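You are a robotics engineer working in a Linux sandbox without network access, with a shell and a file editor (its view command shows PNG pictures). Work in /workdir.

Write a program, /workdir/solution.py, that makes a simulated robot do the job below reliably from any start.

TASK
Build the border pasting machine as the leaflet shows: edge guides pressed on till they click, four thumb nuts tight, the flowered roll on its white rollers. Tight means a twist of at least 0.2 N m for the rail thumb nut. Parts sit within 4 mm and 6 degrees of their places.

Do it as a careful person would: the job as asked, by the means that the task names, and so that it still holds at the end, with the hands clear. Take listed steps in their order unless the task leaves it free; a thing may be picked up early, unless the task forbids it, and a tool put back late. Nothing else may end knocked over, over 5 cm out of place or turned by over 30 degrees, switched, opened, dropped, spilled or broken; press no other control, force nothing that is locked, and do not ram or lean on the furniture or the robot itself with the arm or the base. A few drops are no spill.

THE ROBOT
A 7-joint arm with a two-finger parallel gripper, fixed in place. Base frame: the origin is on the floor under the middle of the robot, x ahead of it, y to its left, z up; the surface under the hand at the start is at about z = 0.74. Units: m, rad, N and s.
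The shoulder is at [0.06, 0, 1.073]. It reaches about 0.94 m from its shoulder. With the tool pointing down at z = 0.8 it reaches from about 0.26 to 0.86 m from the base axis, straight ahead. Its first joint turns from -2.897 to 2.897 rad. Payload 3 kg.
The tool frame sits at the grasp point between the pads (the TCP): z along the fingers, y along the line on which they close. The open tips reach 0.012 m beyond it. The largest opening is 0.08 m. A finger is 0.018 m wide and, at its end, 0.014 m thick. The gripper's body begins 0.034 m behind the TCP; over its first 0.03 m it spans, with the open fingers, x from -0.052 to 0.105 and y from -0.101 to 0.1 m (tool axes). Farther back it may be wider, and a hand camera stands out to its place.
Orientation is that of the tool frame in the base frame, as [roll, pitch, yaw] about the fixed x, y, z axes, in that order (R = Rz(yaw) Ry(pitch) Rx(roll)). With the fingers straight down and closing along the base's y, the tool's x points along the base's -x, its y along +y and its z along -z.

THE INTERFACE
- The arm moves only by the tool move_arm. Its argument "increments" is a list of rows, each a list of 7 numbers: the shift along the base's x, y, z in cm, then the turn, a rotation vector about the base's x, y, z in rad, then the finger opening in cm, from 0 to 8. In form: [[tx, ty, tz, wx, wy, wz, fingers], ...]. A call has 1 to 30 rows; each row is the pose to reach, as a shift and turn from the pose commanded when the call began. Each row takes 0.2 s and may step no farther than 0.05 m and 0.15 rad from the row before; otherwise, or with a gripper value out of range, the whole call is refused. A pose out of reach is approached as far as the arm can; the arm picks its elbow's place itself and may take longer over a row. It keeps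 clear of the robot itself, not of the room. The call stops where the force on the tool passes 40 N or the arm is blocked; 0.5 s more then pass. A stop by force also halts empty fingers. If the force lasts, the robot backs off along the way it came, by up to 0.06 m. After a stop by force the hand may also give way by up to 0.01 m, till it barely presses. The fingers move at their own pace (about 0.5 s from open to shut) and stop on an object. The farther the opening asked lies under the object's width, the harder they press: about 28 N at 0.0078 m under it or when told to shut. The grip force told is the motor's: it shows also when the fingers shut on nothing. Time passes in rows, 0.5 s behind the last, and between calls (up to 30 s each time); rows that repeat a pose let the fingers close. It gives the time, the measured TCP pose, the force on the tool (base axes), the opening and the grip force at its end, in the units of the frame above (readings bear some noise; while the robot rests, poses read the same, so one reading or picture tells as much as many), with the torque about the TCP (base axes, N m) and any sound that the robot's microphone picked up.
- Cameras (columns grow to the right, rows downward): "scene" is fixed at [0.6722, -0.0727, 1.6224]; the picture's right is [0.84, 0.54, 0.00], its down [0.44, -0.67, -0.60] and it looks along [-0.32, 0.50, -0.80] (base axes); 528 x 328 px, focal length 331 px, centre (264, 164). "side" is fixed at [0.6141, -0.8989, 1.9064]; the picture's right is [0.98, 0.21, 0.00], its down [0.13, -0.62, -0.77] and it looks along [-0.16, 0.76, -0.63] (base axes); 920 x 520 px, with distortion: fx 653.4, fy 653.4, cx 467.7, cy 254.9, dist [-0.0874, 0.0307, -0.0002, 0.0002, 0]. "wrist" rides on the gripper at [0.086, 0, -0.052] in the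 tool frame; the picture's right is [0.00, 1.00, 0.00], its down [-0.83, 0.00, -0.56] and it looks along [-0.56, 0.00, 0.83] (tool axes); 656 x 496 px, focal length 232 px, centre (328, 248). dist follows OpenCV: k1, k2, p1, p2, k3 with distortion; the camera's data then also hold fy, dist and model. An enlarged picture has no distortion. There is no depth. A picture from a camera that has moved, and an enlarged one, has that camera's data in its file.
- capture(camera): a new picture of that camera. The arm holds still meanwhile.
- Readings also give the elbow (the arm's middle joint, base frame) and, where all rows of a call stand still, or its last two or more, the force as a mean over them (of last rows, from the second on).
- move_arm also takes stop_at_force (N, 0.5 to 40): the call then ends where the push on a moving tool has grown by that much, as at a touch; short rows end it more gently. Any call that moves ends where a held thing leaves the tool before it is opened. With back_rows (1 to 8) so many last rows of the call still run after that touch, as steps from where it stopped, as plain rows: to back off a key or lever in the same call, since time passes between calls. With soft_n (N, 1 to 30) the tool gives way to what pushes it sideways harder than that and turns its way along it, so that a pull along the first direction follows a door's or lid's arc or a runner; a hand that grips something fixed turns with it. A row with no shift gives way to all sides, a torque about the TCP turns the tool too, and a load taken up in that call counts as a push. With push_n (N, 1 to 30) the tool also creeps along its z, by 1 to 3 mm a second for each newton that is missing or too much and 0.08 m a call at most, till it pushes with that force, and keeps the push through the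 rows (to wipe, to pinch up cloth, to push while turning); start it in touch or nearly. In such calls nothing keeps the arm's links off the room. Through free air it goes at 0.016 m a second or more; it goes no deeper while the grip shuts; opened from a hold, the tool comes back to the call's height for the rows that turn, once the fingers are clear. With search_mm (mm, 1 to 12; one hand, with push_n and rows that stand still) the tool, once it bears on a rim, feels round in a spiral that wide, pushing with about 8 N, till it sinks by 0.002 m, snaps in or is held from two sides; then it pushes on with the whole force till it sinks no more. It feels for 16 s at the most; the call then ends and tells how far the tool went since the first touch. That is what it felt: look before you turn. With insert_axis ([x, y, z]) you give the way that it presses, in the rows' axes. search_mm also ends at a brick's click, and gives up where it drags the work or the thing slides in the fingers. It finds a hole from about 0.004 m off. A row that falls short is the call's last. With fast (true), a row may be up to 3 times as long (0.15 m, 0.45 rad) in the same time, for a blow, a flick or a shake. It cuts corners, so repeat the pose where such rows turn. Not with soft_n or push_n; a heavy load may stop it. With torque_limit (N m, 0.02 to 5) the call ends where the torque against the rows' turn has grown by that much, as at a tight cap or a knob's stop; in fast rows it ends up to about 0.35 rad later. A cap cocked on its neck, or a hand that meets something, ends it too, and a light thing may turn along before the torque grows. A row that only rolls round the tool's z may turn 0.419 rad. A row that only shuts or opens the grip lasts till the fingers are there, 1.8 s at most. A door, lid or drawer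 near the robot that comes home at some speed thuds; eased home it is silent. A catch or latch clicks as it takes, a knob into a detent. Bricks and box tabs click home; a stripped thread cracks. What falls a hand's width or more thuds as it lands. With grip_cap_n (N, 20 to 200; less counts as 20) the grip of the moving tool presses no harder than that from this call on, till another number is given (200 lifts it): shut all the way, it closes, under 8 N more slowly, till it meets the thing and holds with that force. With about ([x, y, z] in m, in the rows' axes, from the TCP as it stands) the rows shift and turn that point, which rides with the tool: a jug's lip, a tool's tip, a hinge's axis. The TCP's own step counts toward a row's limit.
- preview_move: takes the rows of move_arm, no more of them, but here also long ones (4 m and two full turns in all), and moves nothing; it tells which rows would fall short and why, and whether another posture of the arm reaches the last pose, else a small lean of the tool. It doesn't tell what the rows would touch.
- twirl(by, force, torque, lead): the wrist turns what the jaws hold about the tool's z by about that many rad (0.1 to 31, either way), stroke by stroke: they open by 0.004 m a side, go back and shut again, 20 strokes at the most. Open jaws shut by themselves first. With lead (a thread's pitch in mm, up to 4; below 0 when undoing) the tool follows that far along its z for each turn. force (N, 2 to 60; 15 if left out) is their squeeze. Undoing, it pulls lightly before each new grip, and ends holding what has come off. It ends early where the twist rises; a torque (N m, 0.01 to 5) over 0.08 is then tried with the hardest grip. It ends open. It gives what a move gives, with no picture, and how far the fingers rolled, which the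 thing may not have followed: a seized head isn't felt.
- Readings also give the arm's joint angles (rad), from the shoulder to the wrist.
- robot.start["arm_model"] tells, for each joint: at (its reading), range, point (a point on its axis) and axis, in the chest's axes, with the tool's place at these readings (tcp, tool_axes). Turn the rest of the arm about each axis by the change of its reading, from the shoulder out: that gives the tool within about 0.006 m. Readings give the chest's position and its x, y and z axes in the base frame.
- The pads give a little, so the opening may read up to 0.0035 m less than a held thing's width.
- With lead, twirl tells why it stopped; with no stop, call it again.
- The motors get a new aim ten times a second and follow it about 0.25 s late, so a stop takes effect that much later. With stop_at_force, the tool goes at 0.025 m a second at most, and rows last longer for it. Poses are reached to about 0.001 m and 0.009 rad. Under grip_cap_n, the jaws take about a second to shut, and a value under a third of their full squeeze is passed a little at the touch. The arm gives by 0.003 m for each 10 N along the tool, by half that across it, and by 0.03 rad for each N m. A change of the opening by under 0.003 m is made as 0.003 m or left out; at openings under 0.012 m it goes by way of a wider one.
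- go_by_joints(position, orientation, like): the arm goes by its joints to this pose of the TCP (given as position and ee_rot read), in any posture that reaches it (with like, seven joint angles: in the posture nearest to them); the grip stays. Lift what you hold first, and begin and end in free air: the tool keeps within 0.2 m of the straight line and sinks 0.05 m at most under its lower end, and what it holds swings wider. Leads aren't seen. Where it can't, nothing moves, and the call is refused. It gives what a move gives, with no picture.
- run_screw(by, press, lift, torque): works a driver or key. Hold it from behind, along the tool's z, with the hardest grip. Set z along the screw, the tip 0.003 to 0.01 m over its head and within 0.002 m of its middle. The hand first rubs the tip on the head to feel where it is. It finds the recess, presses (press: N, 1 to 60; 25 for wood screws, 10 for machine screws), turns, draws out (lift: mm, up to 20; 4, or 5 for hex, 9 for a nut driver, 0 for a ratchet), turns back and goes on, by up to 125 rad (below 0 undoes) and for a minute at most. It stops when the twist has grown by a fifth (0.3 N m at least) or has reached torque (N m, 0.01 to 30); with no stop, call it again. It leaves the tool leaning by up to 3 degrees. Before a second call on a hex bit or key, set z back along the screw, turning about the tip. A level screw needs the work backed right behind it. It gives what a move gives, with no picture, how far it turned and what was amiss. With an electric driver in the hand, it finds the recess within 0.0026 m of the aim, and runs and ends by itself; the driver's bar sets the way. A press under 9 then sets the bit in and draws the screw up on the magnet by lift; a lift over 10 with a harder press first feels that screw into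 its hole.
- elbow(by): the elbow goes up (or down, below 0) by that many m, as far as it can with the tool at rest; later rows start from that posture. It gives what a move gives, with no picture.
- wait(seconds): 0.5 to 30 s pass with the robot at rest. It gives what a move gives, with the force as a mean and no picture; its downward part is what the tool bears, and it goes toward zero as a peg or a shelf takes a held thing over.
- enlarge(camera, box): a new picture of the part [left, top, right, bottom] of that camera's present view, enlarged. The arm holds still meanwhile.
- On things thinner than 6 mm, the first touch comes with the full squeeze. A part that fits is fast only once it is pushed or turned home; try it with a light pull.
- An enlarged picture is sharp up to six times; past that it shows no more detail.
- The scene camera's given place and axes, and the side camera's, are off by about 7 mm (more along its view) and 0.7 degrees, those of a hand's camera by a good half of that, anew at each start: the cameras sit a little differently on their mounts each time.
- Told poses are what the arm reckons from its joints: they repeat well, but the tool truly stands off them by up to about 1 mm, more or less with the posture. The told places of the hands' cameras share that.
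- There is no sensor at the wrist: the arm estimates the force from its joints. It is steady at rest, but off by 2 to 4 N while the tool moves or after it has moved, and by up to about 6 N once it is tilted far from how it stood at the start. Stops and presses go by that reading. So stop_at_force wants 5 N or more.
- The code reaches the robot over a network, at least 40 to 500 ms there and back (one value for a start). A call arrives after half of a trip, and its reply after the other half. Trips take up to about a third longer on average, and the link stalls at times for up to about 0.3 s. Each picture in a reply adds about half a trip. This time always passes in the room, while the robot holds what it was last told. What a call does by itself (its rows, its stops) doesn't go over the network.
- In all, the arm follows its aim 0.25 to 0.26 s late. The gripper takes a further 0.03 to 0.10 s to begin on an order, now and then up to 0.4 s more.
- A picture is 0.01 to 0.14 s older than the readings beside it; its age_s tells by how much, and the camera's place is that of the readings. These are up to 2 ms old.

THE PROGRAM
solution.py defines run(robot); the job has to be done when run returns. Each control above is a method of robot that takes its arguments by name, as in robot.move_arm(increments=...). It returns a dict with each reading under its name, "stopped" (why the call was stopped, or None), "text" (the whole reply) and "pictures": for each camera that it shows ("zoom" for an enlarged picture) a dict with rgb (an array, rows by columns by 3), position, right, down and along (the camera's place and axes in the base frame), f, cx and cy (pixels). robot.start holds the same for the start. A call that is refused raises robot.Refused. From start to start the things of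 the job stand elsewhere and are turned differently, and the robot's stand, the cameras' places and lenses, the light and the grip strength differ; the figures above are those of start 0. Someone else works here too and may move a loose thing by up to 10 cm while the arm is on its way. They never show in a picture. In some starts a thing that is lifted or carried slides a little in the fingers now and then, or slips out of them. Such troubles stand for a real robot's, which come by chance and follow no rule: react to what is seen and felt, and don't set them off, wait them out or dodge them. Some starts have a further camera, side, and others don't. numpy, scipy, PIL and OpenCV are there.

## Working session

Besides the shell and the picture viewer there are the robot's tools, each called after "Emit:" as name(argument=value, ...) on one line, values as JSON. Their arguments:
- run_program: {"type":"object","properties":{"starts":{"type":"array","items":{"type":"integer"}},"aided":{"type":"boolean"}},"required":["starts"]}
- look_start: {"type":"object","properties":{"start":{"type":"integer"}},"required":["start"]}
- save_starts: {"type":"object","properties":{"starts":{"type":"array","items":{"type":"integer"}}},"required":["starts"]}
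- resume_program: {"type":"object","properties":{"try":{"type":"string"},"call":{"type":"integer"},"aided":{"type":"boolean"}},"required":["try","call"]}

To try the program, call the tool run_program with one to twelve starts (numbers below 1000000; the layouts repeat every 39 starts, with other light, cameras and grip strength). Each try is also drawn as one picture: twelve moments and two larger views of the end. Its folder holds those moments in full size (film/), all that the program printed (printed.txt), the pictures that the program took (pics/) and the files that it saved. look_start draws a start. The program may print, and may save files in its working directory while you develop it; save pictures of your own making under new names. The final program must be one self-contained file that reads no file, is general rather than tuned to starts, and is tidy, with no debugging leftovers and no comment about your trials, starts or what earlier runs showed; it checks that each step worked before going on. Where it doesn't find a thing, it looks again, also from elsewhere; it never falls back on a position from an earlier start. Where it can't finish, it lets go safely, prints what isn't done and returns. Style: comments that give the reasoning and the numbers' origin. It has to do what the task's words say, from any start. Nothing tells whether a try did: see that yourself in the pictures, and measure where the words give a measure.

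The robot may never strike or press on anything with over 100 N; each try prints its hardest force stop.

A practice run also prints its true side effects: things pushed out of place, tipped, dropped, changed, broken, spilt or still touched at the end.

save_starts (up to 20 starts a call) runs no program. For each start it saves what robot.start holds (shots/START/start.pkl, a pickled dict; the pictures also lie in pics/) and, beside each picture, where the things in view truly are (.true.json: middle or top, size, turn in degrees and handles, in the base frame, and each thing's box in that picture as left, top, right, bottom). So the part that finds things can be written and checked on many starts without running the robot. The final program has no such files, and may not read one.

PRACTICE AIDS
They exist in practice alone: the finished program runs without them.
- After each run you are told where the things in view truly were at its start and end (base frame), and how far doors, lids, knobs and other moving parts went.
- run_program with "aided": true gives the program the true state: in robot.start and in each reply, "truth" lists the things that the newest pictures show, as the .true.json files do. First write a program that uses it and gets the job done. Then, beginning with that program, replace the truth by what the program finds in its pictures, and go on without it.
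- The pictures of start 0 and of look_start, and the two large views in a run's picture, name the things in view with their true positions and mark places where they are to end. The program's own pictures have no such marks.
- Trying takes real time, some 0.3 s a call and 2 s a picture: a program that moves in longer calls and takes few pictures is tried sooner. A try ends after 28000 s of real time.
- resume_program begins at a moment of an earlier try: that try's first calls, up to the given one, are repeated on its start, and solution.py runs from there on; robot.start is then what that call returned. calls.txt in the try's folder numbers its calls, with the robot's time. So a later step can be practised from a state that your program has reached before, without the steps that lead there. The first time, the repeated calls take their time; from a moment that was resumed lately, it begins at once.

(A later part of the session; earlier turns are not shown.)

```bash
cd /workdir && cat src/50*.py
```

```text
# ---------------------------------------------------------------- choosing grips

HOVER = 28.0   # the fingers come and go along their length, from this far
WIDE = 58.0    # the opening that turns round a lying guide with room for it to roll
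NARROW = 13.0  # on their way to an opening under 12 the fingers first open wider
HAND_CORNERS = np.vstack([corners for shape in (PALM, FITTINGS) for corners, _ in shape.solids])


def slant_costs(tools):
    """A cost for the lean of each of these tool poses: infinite where the hand's body would be
    in the bench or the fingers lie flatter than 18 degrees."""
    lean = np.arccos(np.clip(-tools[..., 2, 2], -1, 1))
    lowest = (tools[..., 2, :3] @ HAND_CORNERS.T).min(-1) + tools[..., 2, 3]
    return np.where((lean < 72 * DEG) & (lowest > BENCH + 4), lean / (10 * DEG), np.inf)


def comings(part, grip):
    return (part.pose @ part.kind.twins[:, None] @ grip.comings).reshape(-1, 4, 4)


def pushers(skin, way):
    """Poses of the tool, the steepest first, that have the fingertips 4 behind these points of a part."""
    fingers, across = hand_skin(NARROW)[0][:len(FINGER_SKIN)], np.cross(Z, way)
    bottom, top = skin[:, 2].min(), skin[:, 2].max()
    tilts = [0 * Z] + [lean * DEG * spin(Z * side * DEG) @ way for lean in (15, 30, 45) for side in range(0, 360, 45)]
    for tilt, turn, share, aside in itertools.product(tilts, range(0, 360, 90), (0.25, 0.6), (0, 5, -5)):
        tool = leaning(tilt, heading(way) + turn * DEG, 0 * Z)
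        points = apply(tool, fingers)
        up = bottom + share * (top - bottom) - points[:, 2].min()
        tips = points[points[:, 2] + up < top]
        yield shifted(tool, up * Z + way * ((skin @ way).min() - (tips @ way).max() - 4)
                      + across * ((skin @ across).mean() - (tips @ across).mean() + aside))


class Hold:
    """A pose of the hand at a part, with the opening at which the fingers come or go."""

    def __init__(self, cost, tool, opening):
        self.cost, self.tool, self.opening = cost, tool, opening


class Move:
    """A part is taken in a grip and set down in a stance over a place; with no grip, it is pushed there."""

    def __init__(self, cost, grip, pick, put, place, stance):
        self.cost, self.grip, self.pick, self.put, self.place, self.stance = cost, grip, pick, put, place, stance
        self.halt = self.onward = None  # these stay None where the place is the part's seat


class Planner(Survey):
    """Chooses grips that are free and in reach where a part lies and where it is to go."""

    failed = ()  # poses of the tool at which the fingers met something unseen or got no hold

    def wrist_cost(self, tool):
        """How far the last joint is from the middle of its range, as a share of a half turn."""
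        turn = self.arm.azimuth(tool[:3, 3]) - tilt_and_yaw(tool)[1] + np.pi
        return abs(wrap(turn - self.arm.limits[:, 6].mean())) / np.pi

    def hold(self, thing, tool, width, plays, things):
        """The hand on a (shape, pose), with the best of these plays beside each finger. Its cost
        tells how cramped it is there. None where it can't be."""
        both = [*things, thing]
        openings = np.clip(width + 2 * np.array(plays), NARROW, 80)
        if room(tool, openings[-1], things, 0, every=9) < -self.daring or not self.reachable(tool):  # the quick tests
            return None
        free, opening = max((room(tool, opening, both, 3), opening) for opening in openings)
        for back in (0.3, 0.6, 1.0):
            if free > -self.daring:
                free = min(free, room(tool @ pose(None, -back * HOVER * Z), opening, both, 3))
        above = tool @ pose(None, -HOVER * Z)
        if free <= -self.daring or not self.reachable(above) or not self.reachable(shifted(above, 40 * Z)):
            return None
        hidden = not self.in_sight(above, tool[:3, 3], things)
        return Hold(0.7 * max(0, 3 - free) + 1.5 * hidden + self.wrist_cost(tool) ** 2, tool, opening)

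    def failures(self, tools):
        """How often the fingers have failed within 12 mm and 25 degrees of each of these poses."""
        return sum((np.linalg.norm(tools[..., :3, 3] - failed[:3, 3], axis=-1) < 12)
                   & (np.abs(tools[..., :3, 1] @ failed[:3, 1]) > 0.9) & (tools[..., :3, 2] @ failed[:3, 2] > 0.9)
                   for failed in self.failed)

    def best_pick(self, part, grip, things):
        if grip is part.held:
            return Hold(0, self.arm.tool, self.arm.opening)
        tools = comings(part, grip)
        costs, best = slant_costs(tools) + 6 * self.failures(tools), None
        if part.laid_by is not None:  # it rolls, which leaves no time for a half turn of the hand
            costs[tools[:, :3, 1] @ part.laid_by[:3, 1] < -0.3] = np.inf
        bounds = costs + [self.wrist_cost(tool) ** 2 if cost < np.inf else 0 for tool, cost in zip(tools, costs)]
        for i in np.argsort(bounds):
            if bounds[i] >= (best.cost - 0.1 if best else np.inf):
                break
            pick = self.hold((part.kind.shape, part.pose), tools[i], grip.width, (6, 4, 2.5), things)
            if pick and (best is None or costs[i] + pick.cost < best.cost):
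                best = Hold(costs[i] + pick.cost, pick.tool, pick.opening)
        return best

    def best_move(self, part, grips, stances, places, picks):
        """The best move that sets a part down at one of the (cost, pose) places, in one of the
        (cost, pose) stances over it. `picks` keeps what is found out about each grip."""
        kind, things = part.kind, self.things(part)
        near = around(part.pose[:3, 3], 300, things)
        highest = max((place for _, place in places), key=lambda place: place[2, 3])
        options, best, tried = [], None, 0
        for grip in grips:
            least = 0 if grip is part.held else grip.cost + slant_costs(comings(part, grip)).min()
            for cost, stance in stances:
                tools = highest @ stance @ kind.twins @ grip.tool
                costs = cost + slant_costs(tools) + 6 * self.failures(tools)
                steepest = np.argsort(costs)[:2 if len(places) > 20 else None]  # open spots come in all headings
                options += [(least + costs[i], costs[i], grip, stance @ kind.twins[i])
                            for i in steepest if least + costs[i] < np.inf]
        for bound, more, grip, stance in sorted(options, key=lambda option: option[0]):
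            if best and best.cost <= bound + 0.1 or tried > (300 if best else 4000):  # 4000 take half a minute
                break
            if grip not in picks:
                picks[grip] = self.best_pick(part, grip, near)
            if picks[grip] is None:
                continue
            for cost, place in sorted(places, key=lambda p: p[0] + self.wrist_cost(p[1] @ stance @ grip.tool)):
                tried += 1
                put = self.hold((kind.shape, place @ stance), place @ stance @ grip.tool, grip.width, (4, 2.5), things)
                if put:
                    cost += grip.cost + picks[grip].cost + more + put.cost
                    if best is None or cost < best.cost:
                        best = Move(cost, grip, picks[grip], put, place, stance)
                    break
        return best

    def open_spots(self, part, halt):
        """(cost, pose) on the bench and the boards where there is most room for a part to rest."""
        things, (area, half) = self.things(part), self.top
        sides = np.abs(apply(halt.rest, part.kind.skin)[:, :2]).max(0) + 10
        footing = rings(range(6, 47, 8), 0) if halt.rolls else patch(*zip(-sides, sides), 0, 8)  # fingers go round one
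        elbow_room = np.vstack([rings((30, 50, 75, 100), 15), rings((80, 115), 55)])  # the fingers' and the body's

        def bears(place):
            points = apply(place, footing)
            return np.ptp(self.ground(points)) == 0 and gaps(points + 6 * Z, things).min() > 5

        grid = level_grid(area, half - 60, 20).reshape(-1, 2)
        spots = np.c_[grid, self.ground(grid)]
        spots = spots[np.abs(self.distance_out(spots) - 550) < 190]
        costs = [8 * (gaps(spot + elbow_room, things) < 6).mean() + abs(self.distance_out(spot) - 570) / 100
                 + np.linalg.norm(spot - part.pose[:3, 3]) / 600
                 + 4 * any(np.linalg.norm(spot - tool[:3, 3]) < 60 for tool in self.failed) for spot in spots]
        found = []
        for cost, spot in sorted(zip(costs, spots), key=lambda pair: pair[0]):
            if len(found) < 110 and all(np.linalg.norm(spot - place[:3, 3]) > 55 for _, place in found):
                places = [flat(*spot, yaw * DEG) for yaw in range(0, 360, 30)]
                found += [(cost, place) for place in places if bears(place)]
        return found

    def turn_about(self, part, move):
        """The open hand's way from a part that it has laid on its side to the grip of the next move:
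        upright, with the tips 4 over the ground, and round it. None where that is long or not free."""
        first, last = move.put.tool, move.onward.pick.tool
        low = (move.place @ move.stance)[:3, 3] + (TIP + 4 - part.kind.half[0]) * Z
        ends = [leaning(0 * Z, tilt_and_yaw(tool)[1], low) for tool in (first, last)]
        roll = self.arm.posture(last)[6] - self.arm.posture(first)[6]
        way, things = self.arm.sweep(*ends, roll, 30), around(low, 250, self.things(part))
        free = all(room(tool, WIDE, things) > 1 for tool in [shifted(first, 6 * Z), *way])
        return way if free and abs(roll) < 140 * DEG else None

    def plan(self, part, seat, depth=None):
        """The next move toward a seat in the frame. A part that can't go there in one grip is
        first set down in the nearest of its halfway stances that it can be brought to."""
        kind, picks = part.kind, {}
        grips = [part.held] if part.held else kind.grips
        move = self.best_move(part, grips, kind.seatings, [(0, self.frame @ seat)], picks)
        for level, halt in enumerate(kind.halts[:depth]):
            move = move or self.plan_halt(part, halt, picks, lambda: self.plan(part, seat, level))
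        return move

    def plan_aside(self, part, halts=None):
        """A move that leaves a part at rest on an open spot, if need be turned just as it is."""
        kind, picks, move = part.kind, {}, None
        as_it_is = on_the_flat(kind.shape, self.place_of(part)[:3, :3])
        for halt in halts or [*(halt for halt in kind.halts if not halt.places), as_it_is]:
            onward = (lambda: self.plan_aside(part, kind.halts[:1])) if halt.rolls else None
            move = move or self.plan_halt(part, halt, picks, onward)
        return move

    def plan_back(self, part):
        """A move that puts the load back where it was taken."""
        halt = Halt(np.eye(4), [(0, np.eye(4))])
        move = self.best_move(part, [part.held], halt.stances, [(0, part.pose)], {})
        if move:
            move.halt = halt
        return move

    def plan_halt(self, part, halt, picks, onward):
        """A move that brings a part to a halt from which `onward`, if given, finds a next move."""
        kind, was = part.kind, (part.pose, part.held, part.laid_by)
        places = [(0, self.frame @ place) for place in halt.places] or self.open_spots(part, halt)
        grips = [part.held] if part.held else kind.grips + kind.turning_grips
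        for _ in range(48):
            move = self.best_move(part, grips, halt.stances, places, picks) if places else None
            if move is None:
                break
            move.halt = halt
            if onward is None:
                return move
            part.pose, part.held = kind.squared(move.place @ halt.rest), None
            part.laid_by = move.put.tool if halt.rolls else None
            move.onward = onward()
            part.pose, part.held, part.laid_by = was
            if move.onward and (not halt.rolls or self.turn_about(part, move)):
                return move
            places = [(cost + 0.6 * np.allclose(place[:3, 3], move.place[:3, 3]), place)  # other spots come first now
                      for cost, place in places if place is not move.place]
        return None

    def takeable(self, part, things):
        return any(self.best_pick(part, grip, things) for grip in part.kind.grips + part.kind.turning_grips)

    def make_way(self, part):
        """A neighbour that keeps the fingers from a part, and the move that takes it away."""
        def can_be_taken(without):
            gone = [other.pose for other in without]
            things = [thing for thing in around(middle, 300, self.things(part)) if not any(thing[1] is p for p in gone)]
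            return self.takeable(part, things)

        def gap(other):
            return gaps(middle[None], [(other.kind.shape, other.pose)], 200)[0]

        middle = part.pose[:3, 3]
        neighbours = sorted((other for other in self.loose() if other is not part and gap(other) < 130), key=gap)
        if can_be_taken(neighbours) and not can_be_taken([]):
            for other in [other for other in neighbours if can_be_taken([other])] + neighbours:
                move = self.plan_aside(other)
                if move:
                    return other, move
        return None

    def plan_shove(self, part):
        """A push with the fingertips that brings a part out of a corner to where it can be taken."""
        kind, (area, half) = part.kind, self.top
        skin, things, moves = apply(part.pose, kind.skin), around(part.pose[:3, 3], 350, self.things(part)), []
        lengths = (45, 70) if kind.half.max() < 40 else (45, 70, 100)  # the hand needs some 40 beside a wall
        # It is kept 50 from the bench's edge; one that lies nearer is pushed along the edge.
        bounds = np.maximum(half - 50, np.abs(apply(inv(area), part.pose[:3, 3])[:2]) + 8)
        for yaw, length in itertools.product(range(0, 360, 15), lengths):
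            way = toward(heading(self.frame[:3, 0]) + yaw * DEG)
            slides = np.outer(np.linspace(0, length, 5), way)
            end = shifted(part.pose, slides[-1])
            if (np.any(np.abs(apply(inv(area), end[:3, 3])[:2]) > bounds)
                    or any(gaps(skin + slide + 2 * Z, things).min() < -1.5 for slide in slides[1:])):
                continue
            rolling = 0 if kind.axis is None else 1 - abs(part.pose[:3, :3] @ kind.axis @ way)
            for tool in itertools.filterfalse(self.failures, pushers(skin, way)):
                holds = (self.hold((kind.shape, shifted(part.pose, slide)), shifted(tool, slide), 0, (0,), things)
                         for slide in slides)
                holds = list(itertools.takewhile(bool, holds))
                if len(holds) == len(slides):
                    moves.append(Move(slant_costs(tool) + holds[0].cost + 4 * rolling - length / 50, None,
                                      holds[0], holds[-1], end, np.eye(4)))
                    break
        for move in sorted(moves, key=lambda move: move.cost):
            if self.takeable(Part(kind, move.place), things):
                return part, move
        return None
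```

```bash
cd /workdir && cat src/70*.py
```

```text
# ---------------------------------------------------------------- fixing parts in their seats

PINNED = {GUIDE: 1.7, NUT: 6.0}  # how far over its seat each meets its catch or its thread
PITCH = 1.0                      # of the studs, which are M6
TIGHT = 0.2                      # N m, as the task says


class Fitter(Hands):
    """Lowers parts into their places, presses them home and screws them down."""

    def lower(self, goal, early=0.0):
        """Lower the load till it is at its goal, or `early` over it where it goes onto a pin."""
        arm, tool = self.arm, goal @ self.load.held.tool
        short = self.feel_to(shifted(tool, max(0.0, early - 4) * Z)) + max(0.0, early - 4)
        if early and short > early + 3 and self.holding():  # it stands on the pin's top
            arm.send([arm.aim] * 3, push_n=8, search_mm=3, insert_axis=[0, 0, -1])
            short = (arm.tool - tool)[2, 3]
        if not self.holding():
            raise Mislaid(self.load, 'has slipped out of the fingers')
        if short > (early + 3 if early else 6):  # it may have slid that far unseen; a rib of the floor is 8 high
            self.failed += (tool,)
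            raise Trouble(f'the {self.load.kind.name} met something {short:.0f} mm over its place')

    def clicked(self):
        return any('snap' in sound or 'click' in sound for sound in self.arm.heard)

    def press(self, lowest):
        """Press down till a click is heard. The arm gives, so each step of 2 mm adds some 5 N; it
        would stop by itself at 40 N. Its joints also give outward, which would cock the part: each
        step takes back the sideways drift, and the sideways push at 0.35 mm a newton."""
        arm, start, idle = self.arm, self.arm.tool, self.arm.force
        for _ in range(12):
            if self.clicked() or arm.force[2] > 34 or arm.tool[2, 3] < lowest:
                break
            back = ((start - arm.tool)[:3, 3] + 0.35 * (arm.force - idle)) * (1, 1, 0)
            arm.follow([shifted(arm.aim, back - 2 * Z)], stride=1.2)
        arm.follow([pose(start[:3, :3], arm.tool[:3, 3])] * 2)

    def press_on(self, part, move, goal):
        """Press an edge guide onto its peg. If it slides in the fingers first, their tips push it."""
        arm = self.arm
        self.press(goal[2, 3] + part.held.tool[2, 3] - 3)
        self.let_go(move.put.opening)
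        self.back_off()
        if not self.clicked():
            tips = pose(arm.aim[:3, :3], goal[:3, 3] + (part.kind.half[2] + TIP) * Z)
            arm.set_opening(0)
            self.feel_to(tips)
            self.press(tips[2, 3] - 2)
            self.back_off()
        if not self.clicked():
            raise Mislaid(part, 'did not click')

    def screw_on(self, part, move, goal):
        """Run a nut down its stud and tighten it. It takes 38 rad, of which one call does 17."""
        arm, twist = self.arm, 0.0
        self.let_go(move.put.opening)
        for count in range(5):
            arm.note(arm.robot.twirl(by=31, lead=PITCH, torque=TIGHT + 0.05))
            arm.aim, arm.opening = arm.tool, arm.width
            twist = self.tighten() if arm.stopped or count >= 2 else 0.0
            if twist >= TIGHT:
                break
        part.pose = goal
        self.back_off()
        if twist < TIGHT:
            raise Mislaid(part, f'took a twist of only {twist:.2f} N m')

    def tighten(self):
        """Turn the nut between the fingers with the hardest grip; gives the twist that it took.
        The pads bite best once in every 30 degrees, so they go round by over twice that. The twist
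        counts from what the open hand shows as it turns, which is the friction of its own joints."""
        arm, opening = self.arm, self.arm.opening

        def twists(count):
            """The reading is noisy, so it is averaged with what the arm's giving (0.03 rad a N m) tells."""
            for _ in range(count):
                arm.send([arm.aim @ pose(spin(0.04 * Z))])
                yield (arm.twist + difference(arm.tool, arm.aim)[5] / 0.03) / 2

        arm.follow([arm.aim @ pose(spin(min(0, 0.3 - arm.joints[6]) * Z))])  # room for the last joint
        idle = np.mean([*twists(7)])
        arm.set_opening(0)
        most = np.convolve([*twists(28)], [0.5, 0.5], 'valid').max()
        arm.set_opening(opening)
        return most - idle


# ---------------------------------------------------------------- the job

STUDS = np.array([(x, y, WALL_TOP) for x in (-STUD_X, STUD_X) for y in (-STUD_Y, STUD_Y)])
WALL_GRIPS = [grip.or_turned(Z, (0, 180), grip.tool[:3, 3])  # between the slots, where no part is in the way
              for grip in pinches([(x, y, WALL_TOP) for x in (2, -67, 97) for y in (-STUD_Y, STUD_Y)], 10, (13,), (0,))]
FARTHEST = 790.0           # from the shoulder; pointing straight down, the tool reaches 800
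DARINGS = (0.0, 0.8, 1.6)  # a plan is sought with room to spare first, and last with fingertips that may graze
# Each look round the bench is shifted (mm) or turned (degrees) from the others, so that glints
# and hidden corners fall elsewhere.
LOOKS = [(0, 0), (-60, 0), (0, 75), (60, -75)]


class Job(Fitter):
    def in_frame(self, point):
        return np.all(np.abs(apply(inv(self.frame), point)[:2]) < (HALF_LENGTH, WALL_OUT + 5))

    def way_nearer(self):
        """A free slide of the frame that brings all its studs 15 mm within reach, if they aren't in reach."""
        studs = apply(self.frame, STUDS)
        excess = self.distance_out(studs).max() - FARTHEST
        inward = self.arm.azimuth(studs[self.distance_out(studs).argmax()]) + np.pi
        things = [*self.fixtures[1:], *self.boards.items(), *((part.kind.shape, part.pose) for part in self.loose())]
        foot = apply(self.frame, border(HALF_LENGTH, 80, 5))
        for turn in np.array([0, 20, -20, 40, -40, 55, -55]) * DEG if excess > 0 else ():
            slide = toward(inward + turn) * (excess + 15) / np.cos(turn)
            if all(gaps(foot + share * slide, things).min() > 2 for share in (0.25, 0.5, 0.75, 1)):
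                return slide
        return None

    def draw_frame_near(self):
        """A nut can only be turned from straight above, so the frame is drawn up by a wall if need be."""
        arm, things, slide, self.daring = self.arm, self.things(), self.way_nearer(), 0.0
        holds = [self.hold((FRAME, self.frame), self.frame @ tool, grip.width, (4, 2.5), things)
                 for grip in WALL_GRIPS for tool in grip.comings] if slide is not None else []
        holds = sorted(filter(None, holds), key=lambda hold: hold.cost + self.distance_out(hold.tool[:3, 3]) / 200)
        for hold in holds[:1]:
            on_frame, arm.opening = inv(self.frame) @ hold.tool, hold.opening
            self.come_over(lambda: self.frame @ on_frame @ pose(None, -HOVER * Z), self.check_frame)
            if self.reach_in(self.frame @ on_frame):
                arm.set_opening(0)
                start = arm.tool
                arm.follow([shifted(arm.aim, slide)] * 2, stride=3)
                self.frame = shifted(self.frame, arm.tool[:3, 3] - start[:3, 3])
                arm.set_opening(hold.opening)
            self.back_off()
            self.find_frame_again()

    def choose(self, kind, seat):
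        """The part that is easiest to bring to a seat, or else one that is in its way, and that
        part's next move. One that is in the hand or has fallen into the frame goes first."""
        if self.load and (self.load.kind is not kind or self.load.held.given_up):
            return self.load, self.aside()
        parts = [self.load] if self.load else self.loose(kind)
        parts = [part for part in parts if self.in_frame(part.pose[:3, 3])] or parts
        for self.daring in DARINGS:
            for depth in range(len(kind.halts) + 1):
                plans = [(part, move) for part in parts for move in [self.plan(part, seat, depth)] if move]
                if plans:
                    return min(plans, key=lambda plan: plan[1].cost)
            for plan in filter(None, map(self.make_way, () if self.load else parts)):
                return plan
        if self.load:
            return self.load, self.aside()
        for self.daring in DARINGS:
            for plan in filter(None, map(self.plan_shove, parts)):
                return plan
        raise Trouble(f'no {kind.name} was found that the fingers can get at')

    def aside(self):
        """A move that sets the load down on an open spot, or else where it came from."""
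        for self.daring in DARINGS[::2]:
            move = self.plan_aside(self.load) or self.plan_back(self.load)
            if move:
                return move
        raise Trouble(f'there is no room to set the {self.load.kind.name} down')

    def carry(self, part, move):
        """Carry out a move. Tells whether the part has come to its seat."""
        goal, early = move.place @ move.stance, 0 if move.halt else PINNED.get(part.kind, 0)
        off = part.pose[:3, 3] - goal[:3, 3]
        on_pin = early and self.load is None and np.linalg.norm(off[:2]) < 3 and off[2] < early + 3
        if self.load is None:
            self.grasp(part, move, self.reach_for(part, move))
        if not on_pin:  # pulling at one that is would lift the whole frame
            self.arm.heard = []
            goal = self.bring_over(part, move)
            self.lower(goal, early)
        if early:
            (self.press_on if part.kind is GUIDE else self.screw_on)(part, move, goal)
            return True
        if move.onward and move.halt.rolls:
            self.catch(part, move)
            return self.carry(part, move.onward)
        self.let_go(move.put.opening)
        self.back_off()
        if move.halt:
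            part.pose = part.kind.squared(move.place @ move.halt.rest)
            self.find_again(part)
        return move.halt is None

    def check_seat(self, part, seat):
        """Measure a part against its seat; the limits leave room for the measurement's own error."""
        kind, part.pose = part.kind, self.frame @ seat
        views = self.close_views(part, 60)
        self.fit_frame(views, 0.7)
        goal = self.frame @ seat
        others = self.things(part)[1:]
        part.pose, quality = fit(kind.shape, kind.colour, goal, views, 4, shift=2, turn=0.03, others=others)
        off = difference(part.pose, goal)
        free = X if kind is RAIL else kind.axis  # a rail's sides mirror the frame, but its studs let it roll no way
        if free is not None:
            off[3:] = np.cross(off[3:], goal[:3, :3] @ free)
        if quality < SEEN - 0.08 or np.linalg.norm(off[:3]) > 3.2 or np.linalg.norm(off[3:]) > 4.5 * DEG:
            raise Mislaid(part, 'is not in its place')
        part.seat = seat

    def get_clear(self):
        """Draw the hand back along its fingers, or lift its load, till it is free to travel."""
        arm = self.arm
        arm.aim = arm.tool
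        if self.load and not self.holding():
            self.let_go(arm.width + 20)
        if self.load:
            self.lift()
        elif not self.clear(arm.tool, self.things(), 13):
            self.back_off()

    def recover(self, trouble):
        """Get free, and look for the part that was lost track of."""
        load, lost = self.load, trouble.part if isinstance(trouble, Mislaid) else None
        self.get_clear()
        if self.load:
            self.load.held.troubles += 1
            self.load.held.imprint = None  # it may have been taken at a wrong pose
        elif lost or load:
            self.find_again(lost or load)

    def build_in(self, kind, seat):
        """Go on till a part of this kind is in this seat. A trouble leads to a new look and plan,
        and every third one to a look round the whole bench."""
        trouble, troubles, looks = None, 0, list(LOOKS)
        for _ in range(20):
            try:
                if trouble:
                    trouble, last = None, trouble
                    self.recover(last)
                if self.top is None:
                    self.take_stock()
                while self.load is None and looks and (self.missing(kind) or troubles >= 3):
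                    troubles = 0
                    self.look_round(*looks.pop(0))
                if self.load is None:
                    self.draw_frame_near()
                part, move = self.choose(kind, seat)
                if move.grip is None:
                    self.shove(part, move)
                elif self.carry(part, move):
                    return self.check_seat(part, seat)
            except Trouble as new:
                trouble, troubles = new, troubles + 1
                print(f'{kind.name}: {trouble}')
                if troubles > 5:
                    break
        raise Trouble(f'the {kind.name} could not be built in')

    def stand_clear(self):
        """Leave the hand empty and well over everything."""
        for _ in range(3):
            try:
                self.get_clear()
                if self.load:
                    self.load.held.troubles += 2
                    self.carry(self.load, self.aside())
            except Trouble as trouble:
                print(f'Clearing the hand: {trouble}')
        if self.load:  # with no open spot to be had, it is lowered onto what lies under it
            self.feel_to(shifted(self.arm.aim, (BENCH - self.arm.aim[2, 3]) * Z))
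            self.let_go(self.arm.width + 8)
            self.back_off()
        self.arm.follow([shifted(self.arm.aim, max(0, BENCH + TALLEST - self.arm.aim[2, 3]) * Z)])


def run(robot):
    job, todo = Job(robot), list(STEPS)
    try:
        while todo:
            job.build_in(*todo[0])
            todo.pop(0)
        print('The machine is built.')
    except Exception as trouble:  # whatever it was, the hand mustn't be left holding a part
        print(f'Stopped: {trouble}. Not built in:', ', '.join(kind.name for kind, _ in todo))
    try:
        job.stand_clear()
    except (Trouble, robot.Refused) as trouble:
        print(f'The hand could not be taken clear: {trouble}')
```

```bash
cd /workdir && cat src/60*.py
```

```text
# ---------------------------------------------------------------- taking and setting down

TOUCH = 7.0  # N; the force reading itself wanders by up to 4 N while the arm moves
SLIDES = [pose(spin(Y * turn * DEG), (x, 0, z))  # ways in which a thing can slide between flat pads
          for z, x, turn in [*itertools.product((0, 5, 10), (0, -6, 6), (0,)),
                             *itertools.product((0, 6), (0,), (-6, 6, -14, 14, -25, 25))]]


def box_round(shape, where, margin):
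    low, high = shape.bounds[:, 0].min(0), shape.bounds[:, 1].max(0)
    return apply(where, corners_round((low + high) / 2, (high - low) / 2 + margin))


class Hands(Planner):
    """Carries out moves. What it is about to touch, it first measures with the hand turned as it
    will be at the touch: the arm's own errors are then the same in both, and cancel."""

    def come_over(self, above, check):
        """Go to the pose that `above` gives, by way of one that has the camera over the fingers'
        aim, and `check` at each. The two pictures' rays meet at 35 degrees, which tells the depth."""
        views = []
        for aside, back in [(65, 35), (65, 70), (60, 110), (30, 60), (0, 40)]:
            over = above() @ pose(None, (-aside, 0, -back))
            if self.clear(over, self.things(), 13) and self.reachable(over):
                self.travel(over)
                check(views)
                break
        self.travel(above())
        check(views)

    def check_part(self, part, views):
        """Add a picture of a loose part to the views, and measure it and its board in them."""
        kind = part.kind
        views.append(self.picture(box_round(kind.shape, part.pose, 18)))
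        others = around(part.pose[:3, 3], 200, self.things(part)[1:])
        turn = 0.002 if kind.axis is Z and angle_between(part.pose[:3, 2], Z) < DEG else 0.03  # upright is upright
        where, quality = fit(kind.shape, kind.colour, part.pose, views, 5, shift=2, turn=turn,
                             others=others, slack=0.15)
        if quality < SEEN - 0.1 * (len(views) == 1):  # in the first picture it lies in the hand's shadow
            raise Mislaid(part, 'is not where it was')
        if len(views) > 1:  # one picture alone can mislead
            part.pose = kind.righted(where)
            for board, lying in around(where[:3, 3], 40, self.boards.items()):
                self.fit_board(board, [lying], views, slack=0.15, **NUDGED)

    def check_frame(self, views):
        """Add a picture of the frame to the views, and measure it in them."""
        was = self.frame
        views.append(self.picture(box_round(FRAME, was, 6)))
        if not self.fit_frame(views):
            self.find_frame_again()
            raise Trouble('the frame is not where it was')
        if len(views) == 1:
            self.frame = was

    def find_frame_again(self):
        self.follow_frame([view for view in [self.overview(*self.frame[:2, 3])] if view])

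    def fit_frame(self, views, slack=0.15):
        others = [(part.kind.shape, self.place_of(part)) for part in self.parts if part is not self.load]
        where, quality = fit(FRAME, 'green', standing(self.frame), views, 6,
                             others=around(self.frame[:3, 3], 250, others), slack=slack, **NUDGED)
        if quality > FRAME_SEEN:
            self.frame = where
        return quality > FRAME_SEEN

    def holding(self):
        """Whether the fingers are as far apart as their load is wide. The pads give by up to 3.5,
        and on nothing they shut to 0."""
        width = self.load.held.width
        return max(1.2, width - 4.5) < self.arm.width < width + 2.5

    def load_view(self):
        view = self.camera.picture(box_round(self.load.kind.shape, self.place_of(self.load), 14))
        view.screens.append((FRAME, self.frame))  # a wall can stand between the camera and the fingers
        if not self.holding():
            raise Mislaid(self.load, 'has slipped out of the fingers')
        return view

    def fit_load(self, shape, view, slides, shift, turn):
        """The load's pose and the fit's quality, for the likeliest of these slides in the fingers."""
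        kind, tool, was = self.load.kind, self.arm.tool, self.place_of(self.load)

        def merit(found):  # of two that fit alike, the lesser slide is the likelier
            slid = difference(found[0], was)
            return found[1] - 0.005 * np.linalg.norm(slid[:3]) - 0.002 * np.linalg.norm(slid[3:]) / DEG

        fits = [fit(shape, kind.colour, tool @ slide @ inv(tool) @ was, [view], 3, shift=shift,
                    turn=(0.02, turn, 0.02), axes=tool[:3, :3], slack=0.01) for slide in slides]
        where, quality = max(fits, key=merit)
        if kind.axis is not None:  # a spin about its own axis can't be seen and doesn't matter
            where = pose(swing(was[:3, :3] @ kind.axis, where[:3, :3] @ kind.axis) @ was[:3, :3], where[:3, 3])
        return where, quality

    def learn_grip(self):
        """Keep the look of the load as it sits in the fingers, before it is lifted."""
        kind, grip, view = self.load.kind, self.load.held, self.load_view()
        slides = SLIDES[:3 if kind is RAIL else 1]  # only its holes tell where along it the fingers are
        where, quality = self.fit_load(kind.shape, view, slides, (1, 0.3, 1), 0.02)
        if quality > WELL_SEEN:
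            grip.tool, grip.imprint = inv(where) @ self.arm.tool, Imprint(view, kind.shape, kind.colour, where)

    def check_grip(self):
        """Measure how the load sits in the hand, where it may have slid."""
        kind, grip, view = self.load.kind, self.load.held, self.load_view()
        for shape, least in [(grip.imprint, SEEN + 0.1), (kind.shape, SEEN)][grip.imprint is None:]:
            fits = [self.fit_load(shape, view, SLIDES, (2, 0.3, 2), 0.05)]
            # Nothing slides upward, so a higher pose counts only where the old height doesn't fit.
            if apply(fits[0][0], grip.tool[:3, 3])[2] > self.arm.tool[2, 3] + 1:
                fits.insert(0, self.fit_load(shape, view, SLIDES[:1], (2, 0.3, 0.05), 0.05))
            for where, quality in fits:
                if quality > least:
                    grip.tool = inv(where) @ self.arm.tool
                    return
        if not grip.given_up:
            raise Mislaid(self.load, 'is not seen in the hand')

    def feel_to(self, tool, stride=1.5):
        """Go straight to a pose so slowly that a touch stops the arm within 2 mm, despite its lag.
        Gives how far it stopped short."""
        way = unit(tool[:3, 3] - self.arm.aim[:3, 3])
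        self.arm.follow([tool, tool], stride=stride, stop_at_force=TOUCH)
        return (tool[:3, 3] - self.arm.tool[:3, 3]) @ way

    def reach_in(self, tool):
        """Bring the open fingers down to a pose. Tells whether they got there."""
        arm = self.arm
        arm.follow([tool @ pose(None, (2 - HOVER) * Z)] * 2)
        if self.feel_to(tool, 2) > 2.5:
            return False
        if arm.stopped:
            arm.follow([shifted(arm.tool, 0.6 * Z)] * 2)  # so that the tips don't drag as they close
        return True

    def reach_for(self, part, move):
        """Bring the fingers to a loose part as it now lies. Gives the pose that they aimed at."""
        def aim():
            if move.grip is None:  # a push keeps its height and its way
                return shifted(move.pick.tool, (part.pose - planned)[:3, 3] * (1, 1, 0))
            return part.pose @ inv(planned) @ move.pick.tool

        arm, planned = self.arm, part.pose
        arm.opening = move.pick.opening
        self.come_over(lambda: aim() @ pose(None, -HOVER * Z), lambda views: self.check_part(part, views))
        tool = aim()
        if room(tool, arm.opening, self.things(part), 0) < -1 - self.daring:
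            raise Trouble(f'the {part.kind.name} lies otherwise than was planned for')
        if not self.reach_in(tool):
            self.failed += (tool,)
            raise Mislaid(part, 'could not be reached by the fingers')
        return tool

    def shove(self, part, move):
        """Push a part along, slowly enough for it not to roll away, and see where it has got to."""
        tool, was = self.reach_for(part, move), part.pose
        self.failed += (tool,)  # should the part stay, another push is tried
        self.feel_to(shifted(tool, (move.put.tool - move.pick.tool)[:3, 3]), 2)
        part.pose = shifted(part.pose, (self.arm.tool - tool)[:3, 3] * (1, 1, 0))
        self.back_off()
        self.find_again(part)
        if any(np.linalg.norm((other.pose - was)[:3, 3]) < 5 for other in self.loose(part.kind)):
            raise Trouble(f'the {part.kind.name} did not give way to a push')

    def catch(self, part, move):
        """Let go of a part that has been laid on its side, and take it for the next move. It would
        roll off by some 5 mm a second, so the fingers stay down and turn across it at once."""
        arm, way, pick = self.arm, self.turn_about(part, move), move.onward.pick
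        self.let_go(WIDE if way else move.put.opening, [*way[::4], way[-1]] if way else [])
        if not way or arm.stopped:
            raise Mislaid(part, 'could not be taken anew')
        arm.set_opening(pick.opening)
        if not arm.follow([pick.tool] * 2, stride=3):
            raise Mislaid(part, 'could not be reached by the fingers')
        self.grasp(part, move.onward, pick.tool)

    def grasp(self, part, move, tool):
        """Close the fingers, which have come to about this pose, on a part."""
        arm = self.arm
        part.held, self.load = Grip(move.grip.tool @ inv(tool) @ arm.tool, move.grip.width, 0), part
        arm.set_opening(move.grip.width - 9)  # the full squeeze comes at 7.8 under the width
        if not self.holding():
            self.failed += (tool,)
            self.let_go(move.pick.opening)
            raise Mislaid(part, 'did not come between the fingers')
        self.learn_grip()

    def lift(self):
        """Raise the load straight up till it is clear of everything, and in the camera's sight."""
        arm, part, things, start = self.arm, self.load, self.things(), self.arm.aim
        rises = [shifted(start, rise * Z) for rise in range(5, 120, 5)]
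        above = next((tool for tool in rises if self.clear(tool, things, 6)
                      and self.in_sight(tool, apply(tool, TIP * Z), [(FRAME, self.frame)])), rises[-1])
        if not arm.follow([above, above], stride=8) and self.holding():  # it is caught on something
            self.feel_to(start)
            self.let_go(arm.width + 8)
            raise Mislaid(part, 'could not be lifted')

    def bring_over(self, part, move):
        """Carry the load to just over its place. Gives the pose that it is to take there."""
        arm, things = self.arm, self.things()
        self.lift()
        self.check_grip()
        goal = move.place @ move.stance
        skin = apply(goal, part.kind.skin)
        rise = next(rise for rise in range(10, 200, 2) if gaps(skin + rise * Z, things, 8).min() >= 8)
        if move.halt is None or move.halt.places:
            in_frame = inv(self.frame) @ goal
            self.come_over(lambda: shifted(self.frame @ in_frame @ part.held.tool, rise * Z), self.check_frame)
            goal = self.frame @ in_frame
        else:
            self.travel(shifted(goal @ part.held.tool, rise * Z))
        self.check_grip()
        tool = goal @ part.held.tool
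        if room(tool, move.put.opening, self.things(), 0) < -1 - self.daring or arm.posture(tool) is None:
            self.failed += (tool,)
            raise Trouble(f'the {part.kind.name} cannot be set down as it now sits in the fingers')
        arm.follow([shifted(tool, (rise - 2) * Z)] * 2)
        return goal

    def let_go(self, opening, way=()):
        """Open the fingers and, where a way is given, go along it at once."""
        arm, part = self.arm, self.load
        part.pose, part.held, self.load = self.place_of(part), None, None
        if way:
            arm.opening = opening
            arm.follow([arm.aim, arm.aim, *way], turn=0.42, fast=True)
        else:
            arm.set_opening(opening)

    def back_off(self):
        self.arm.follow([self.arm.aim @ pose(None, -HOVER * Z)] * 2, stride=8)
```

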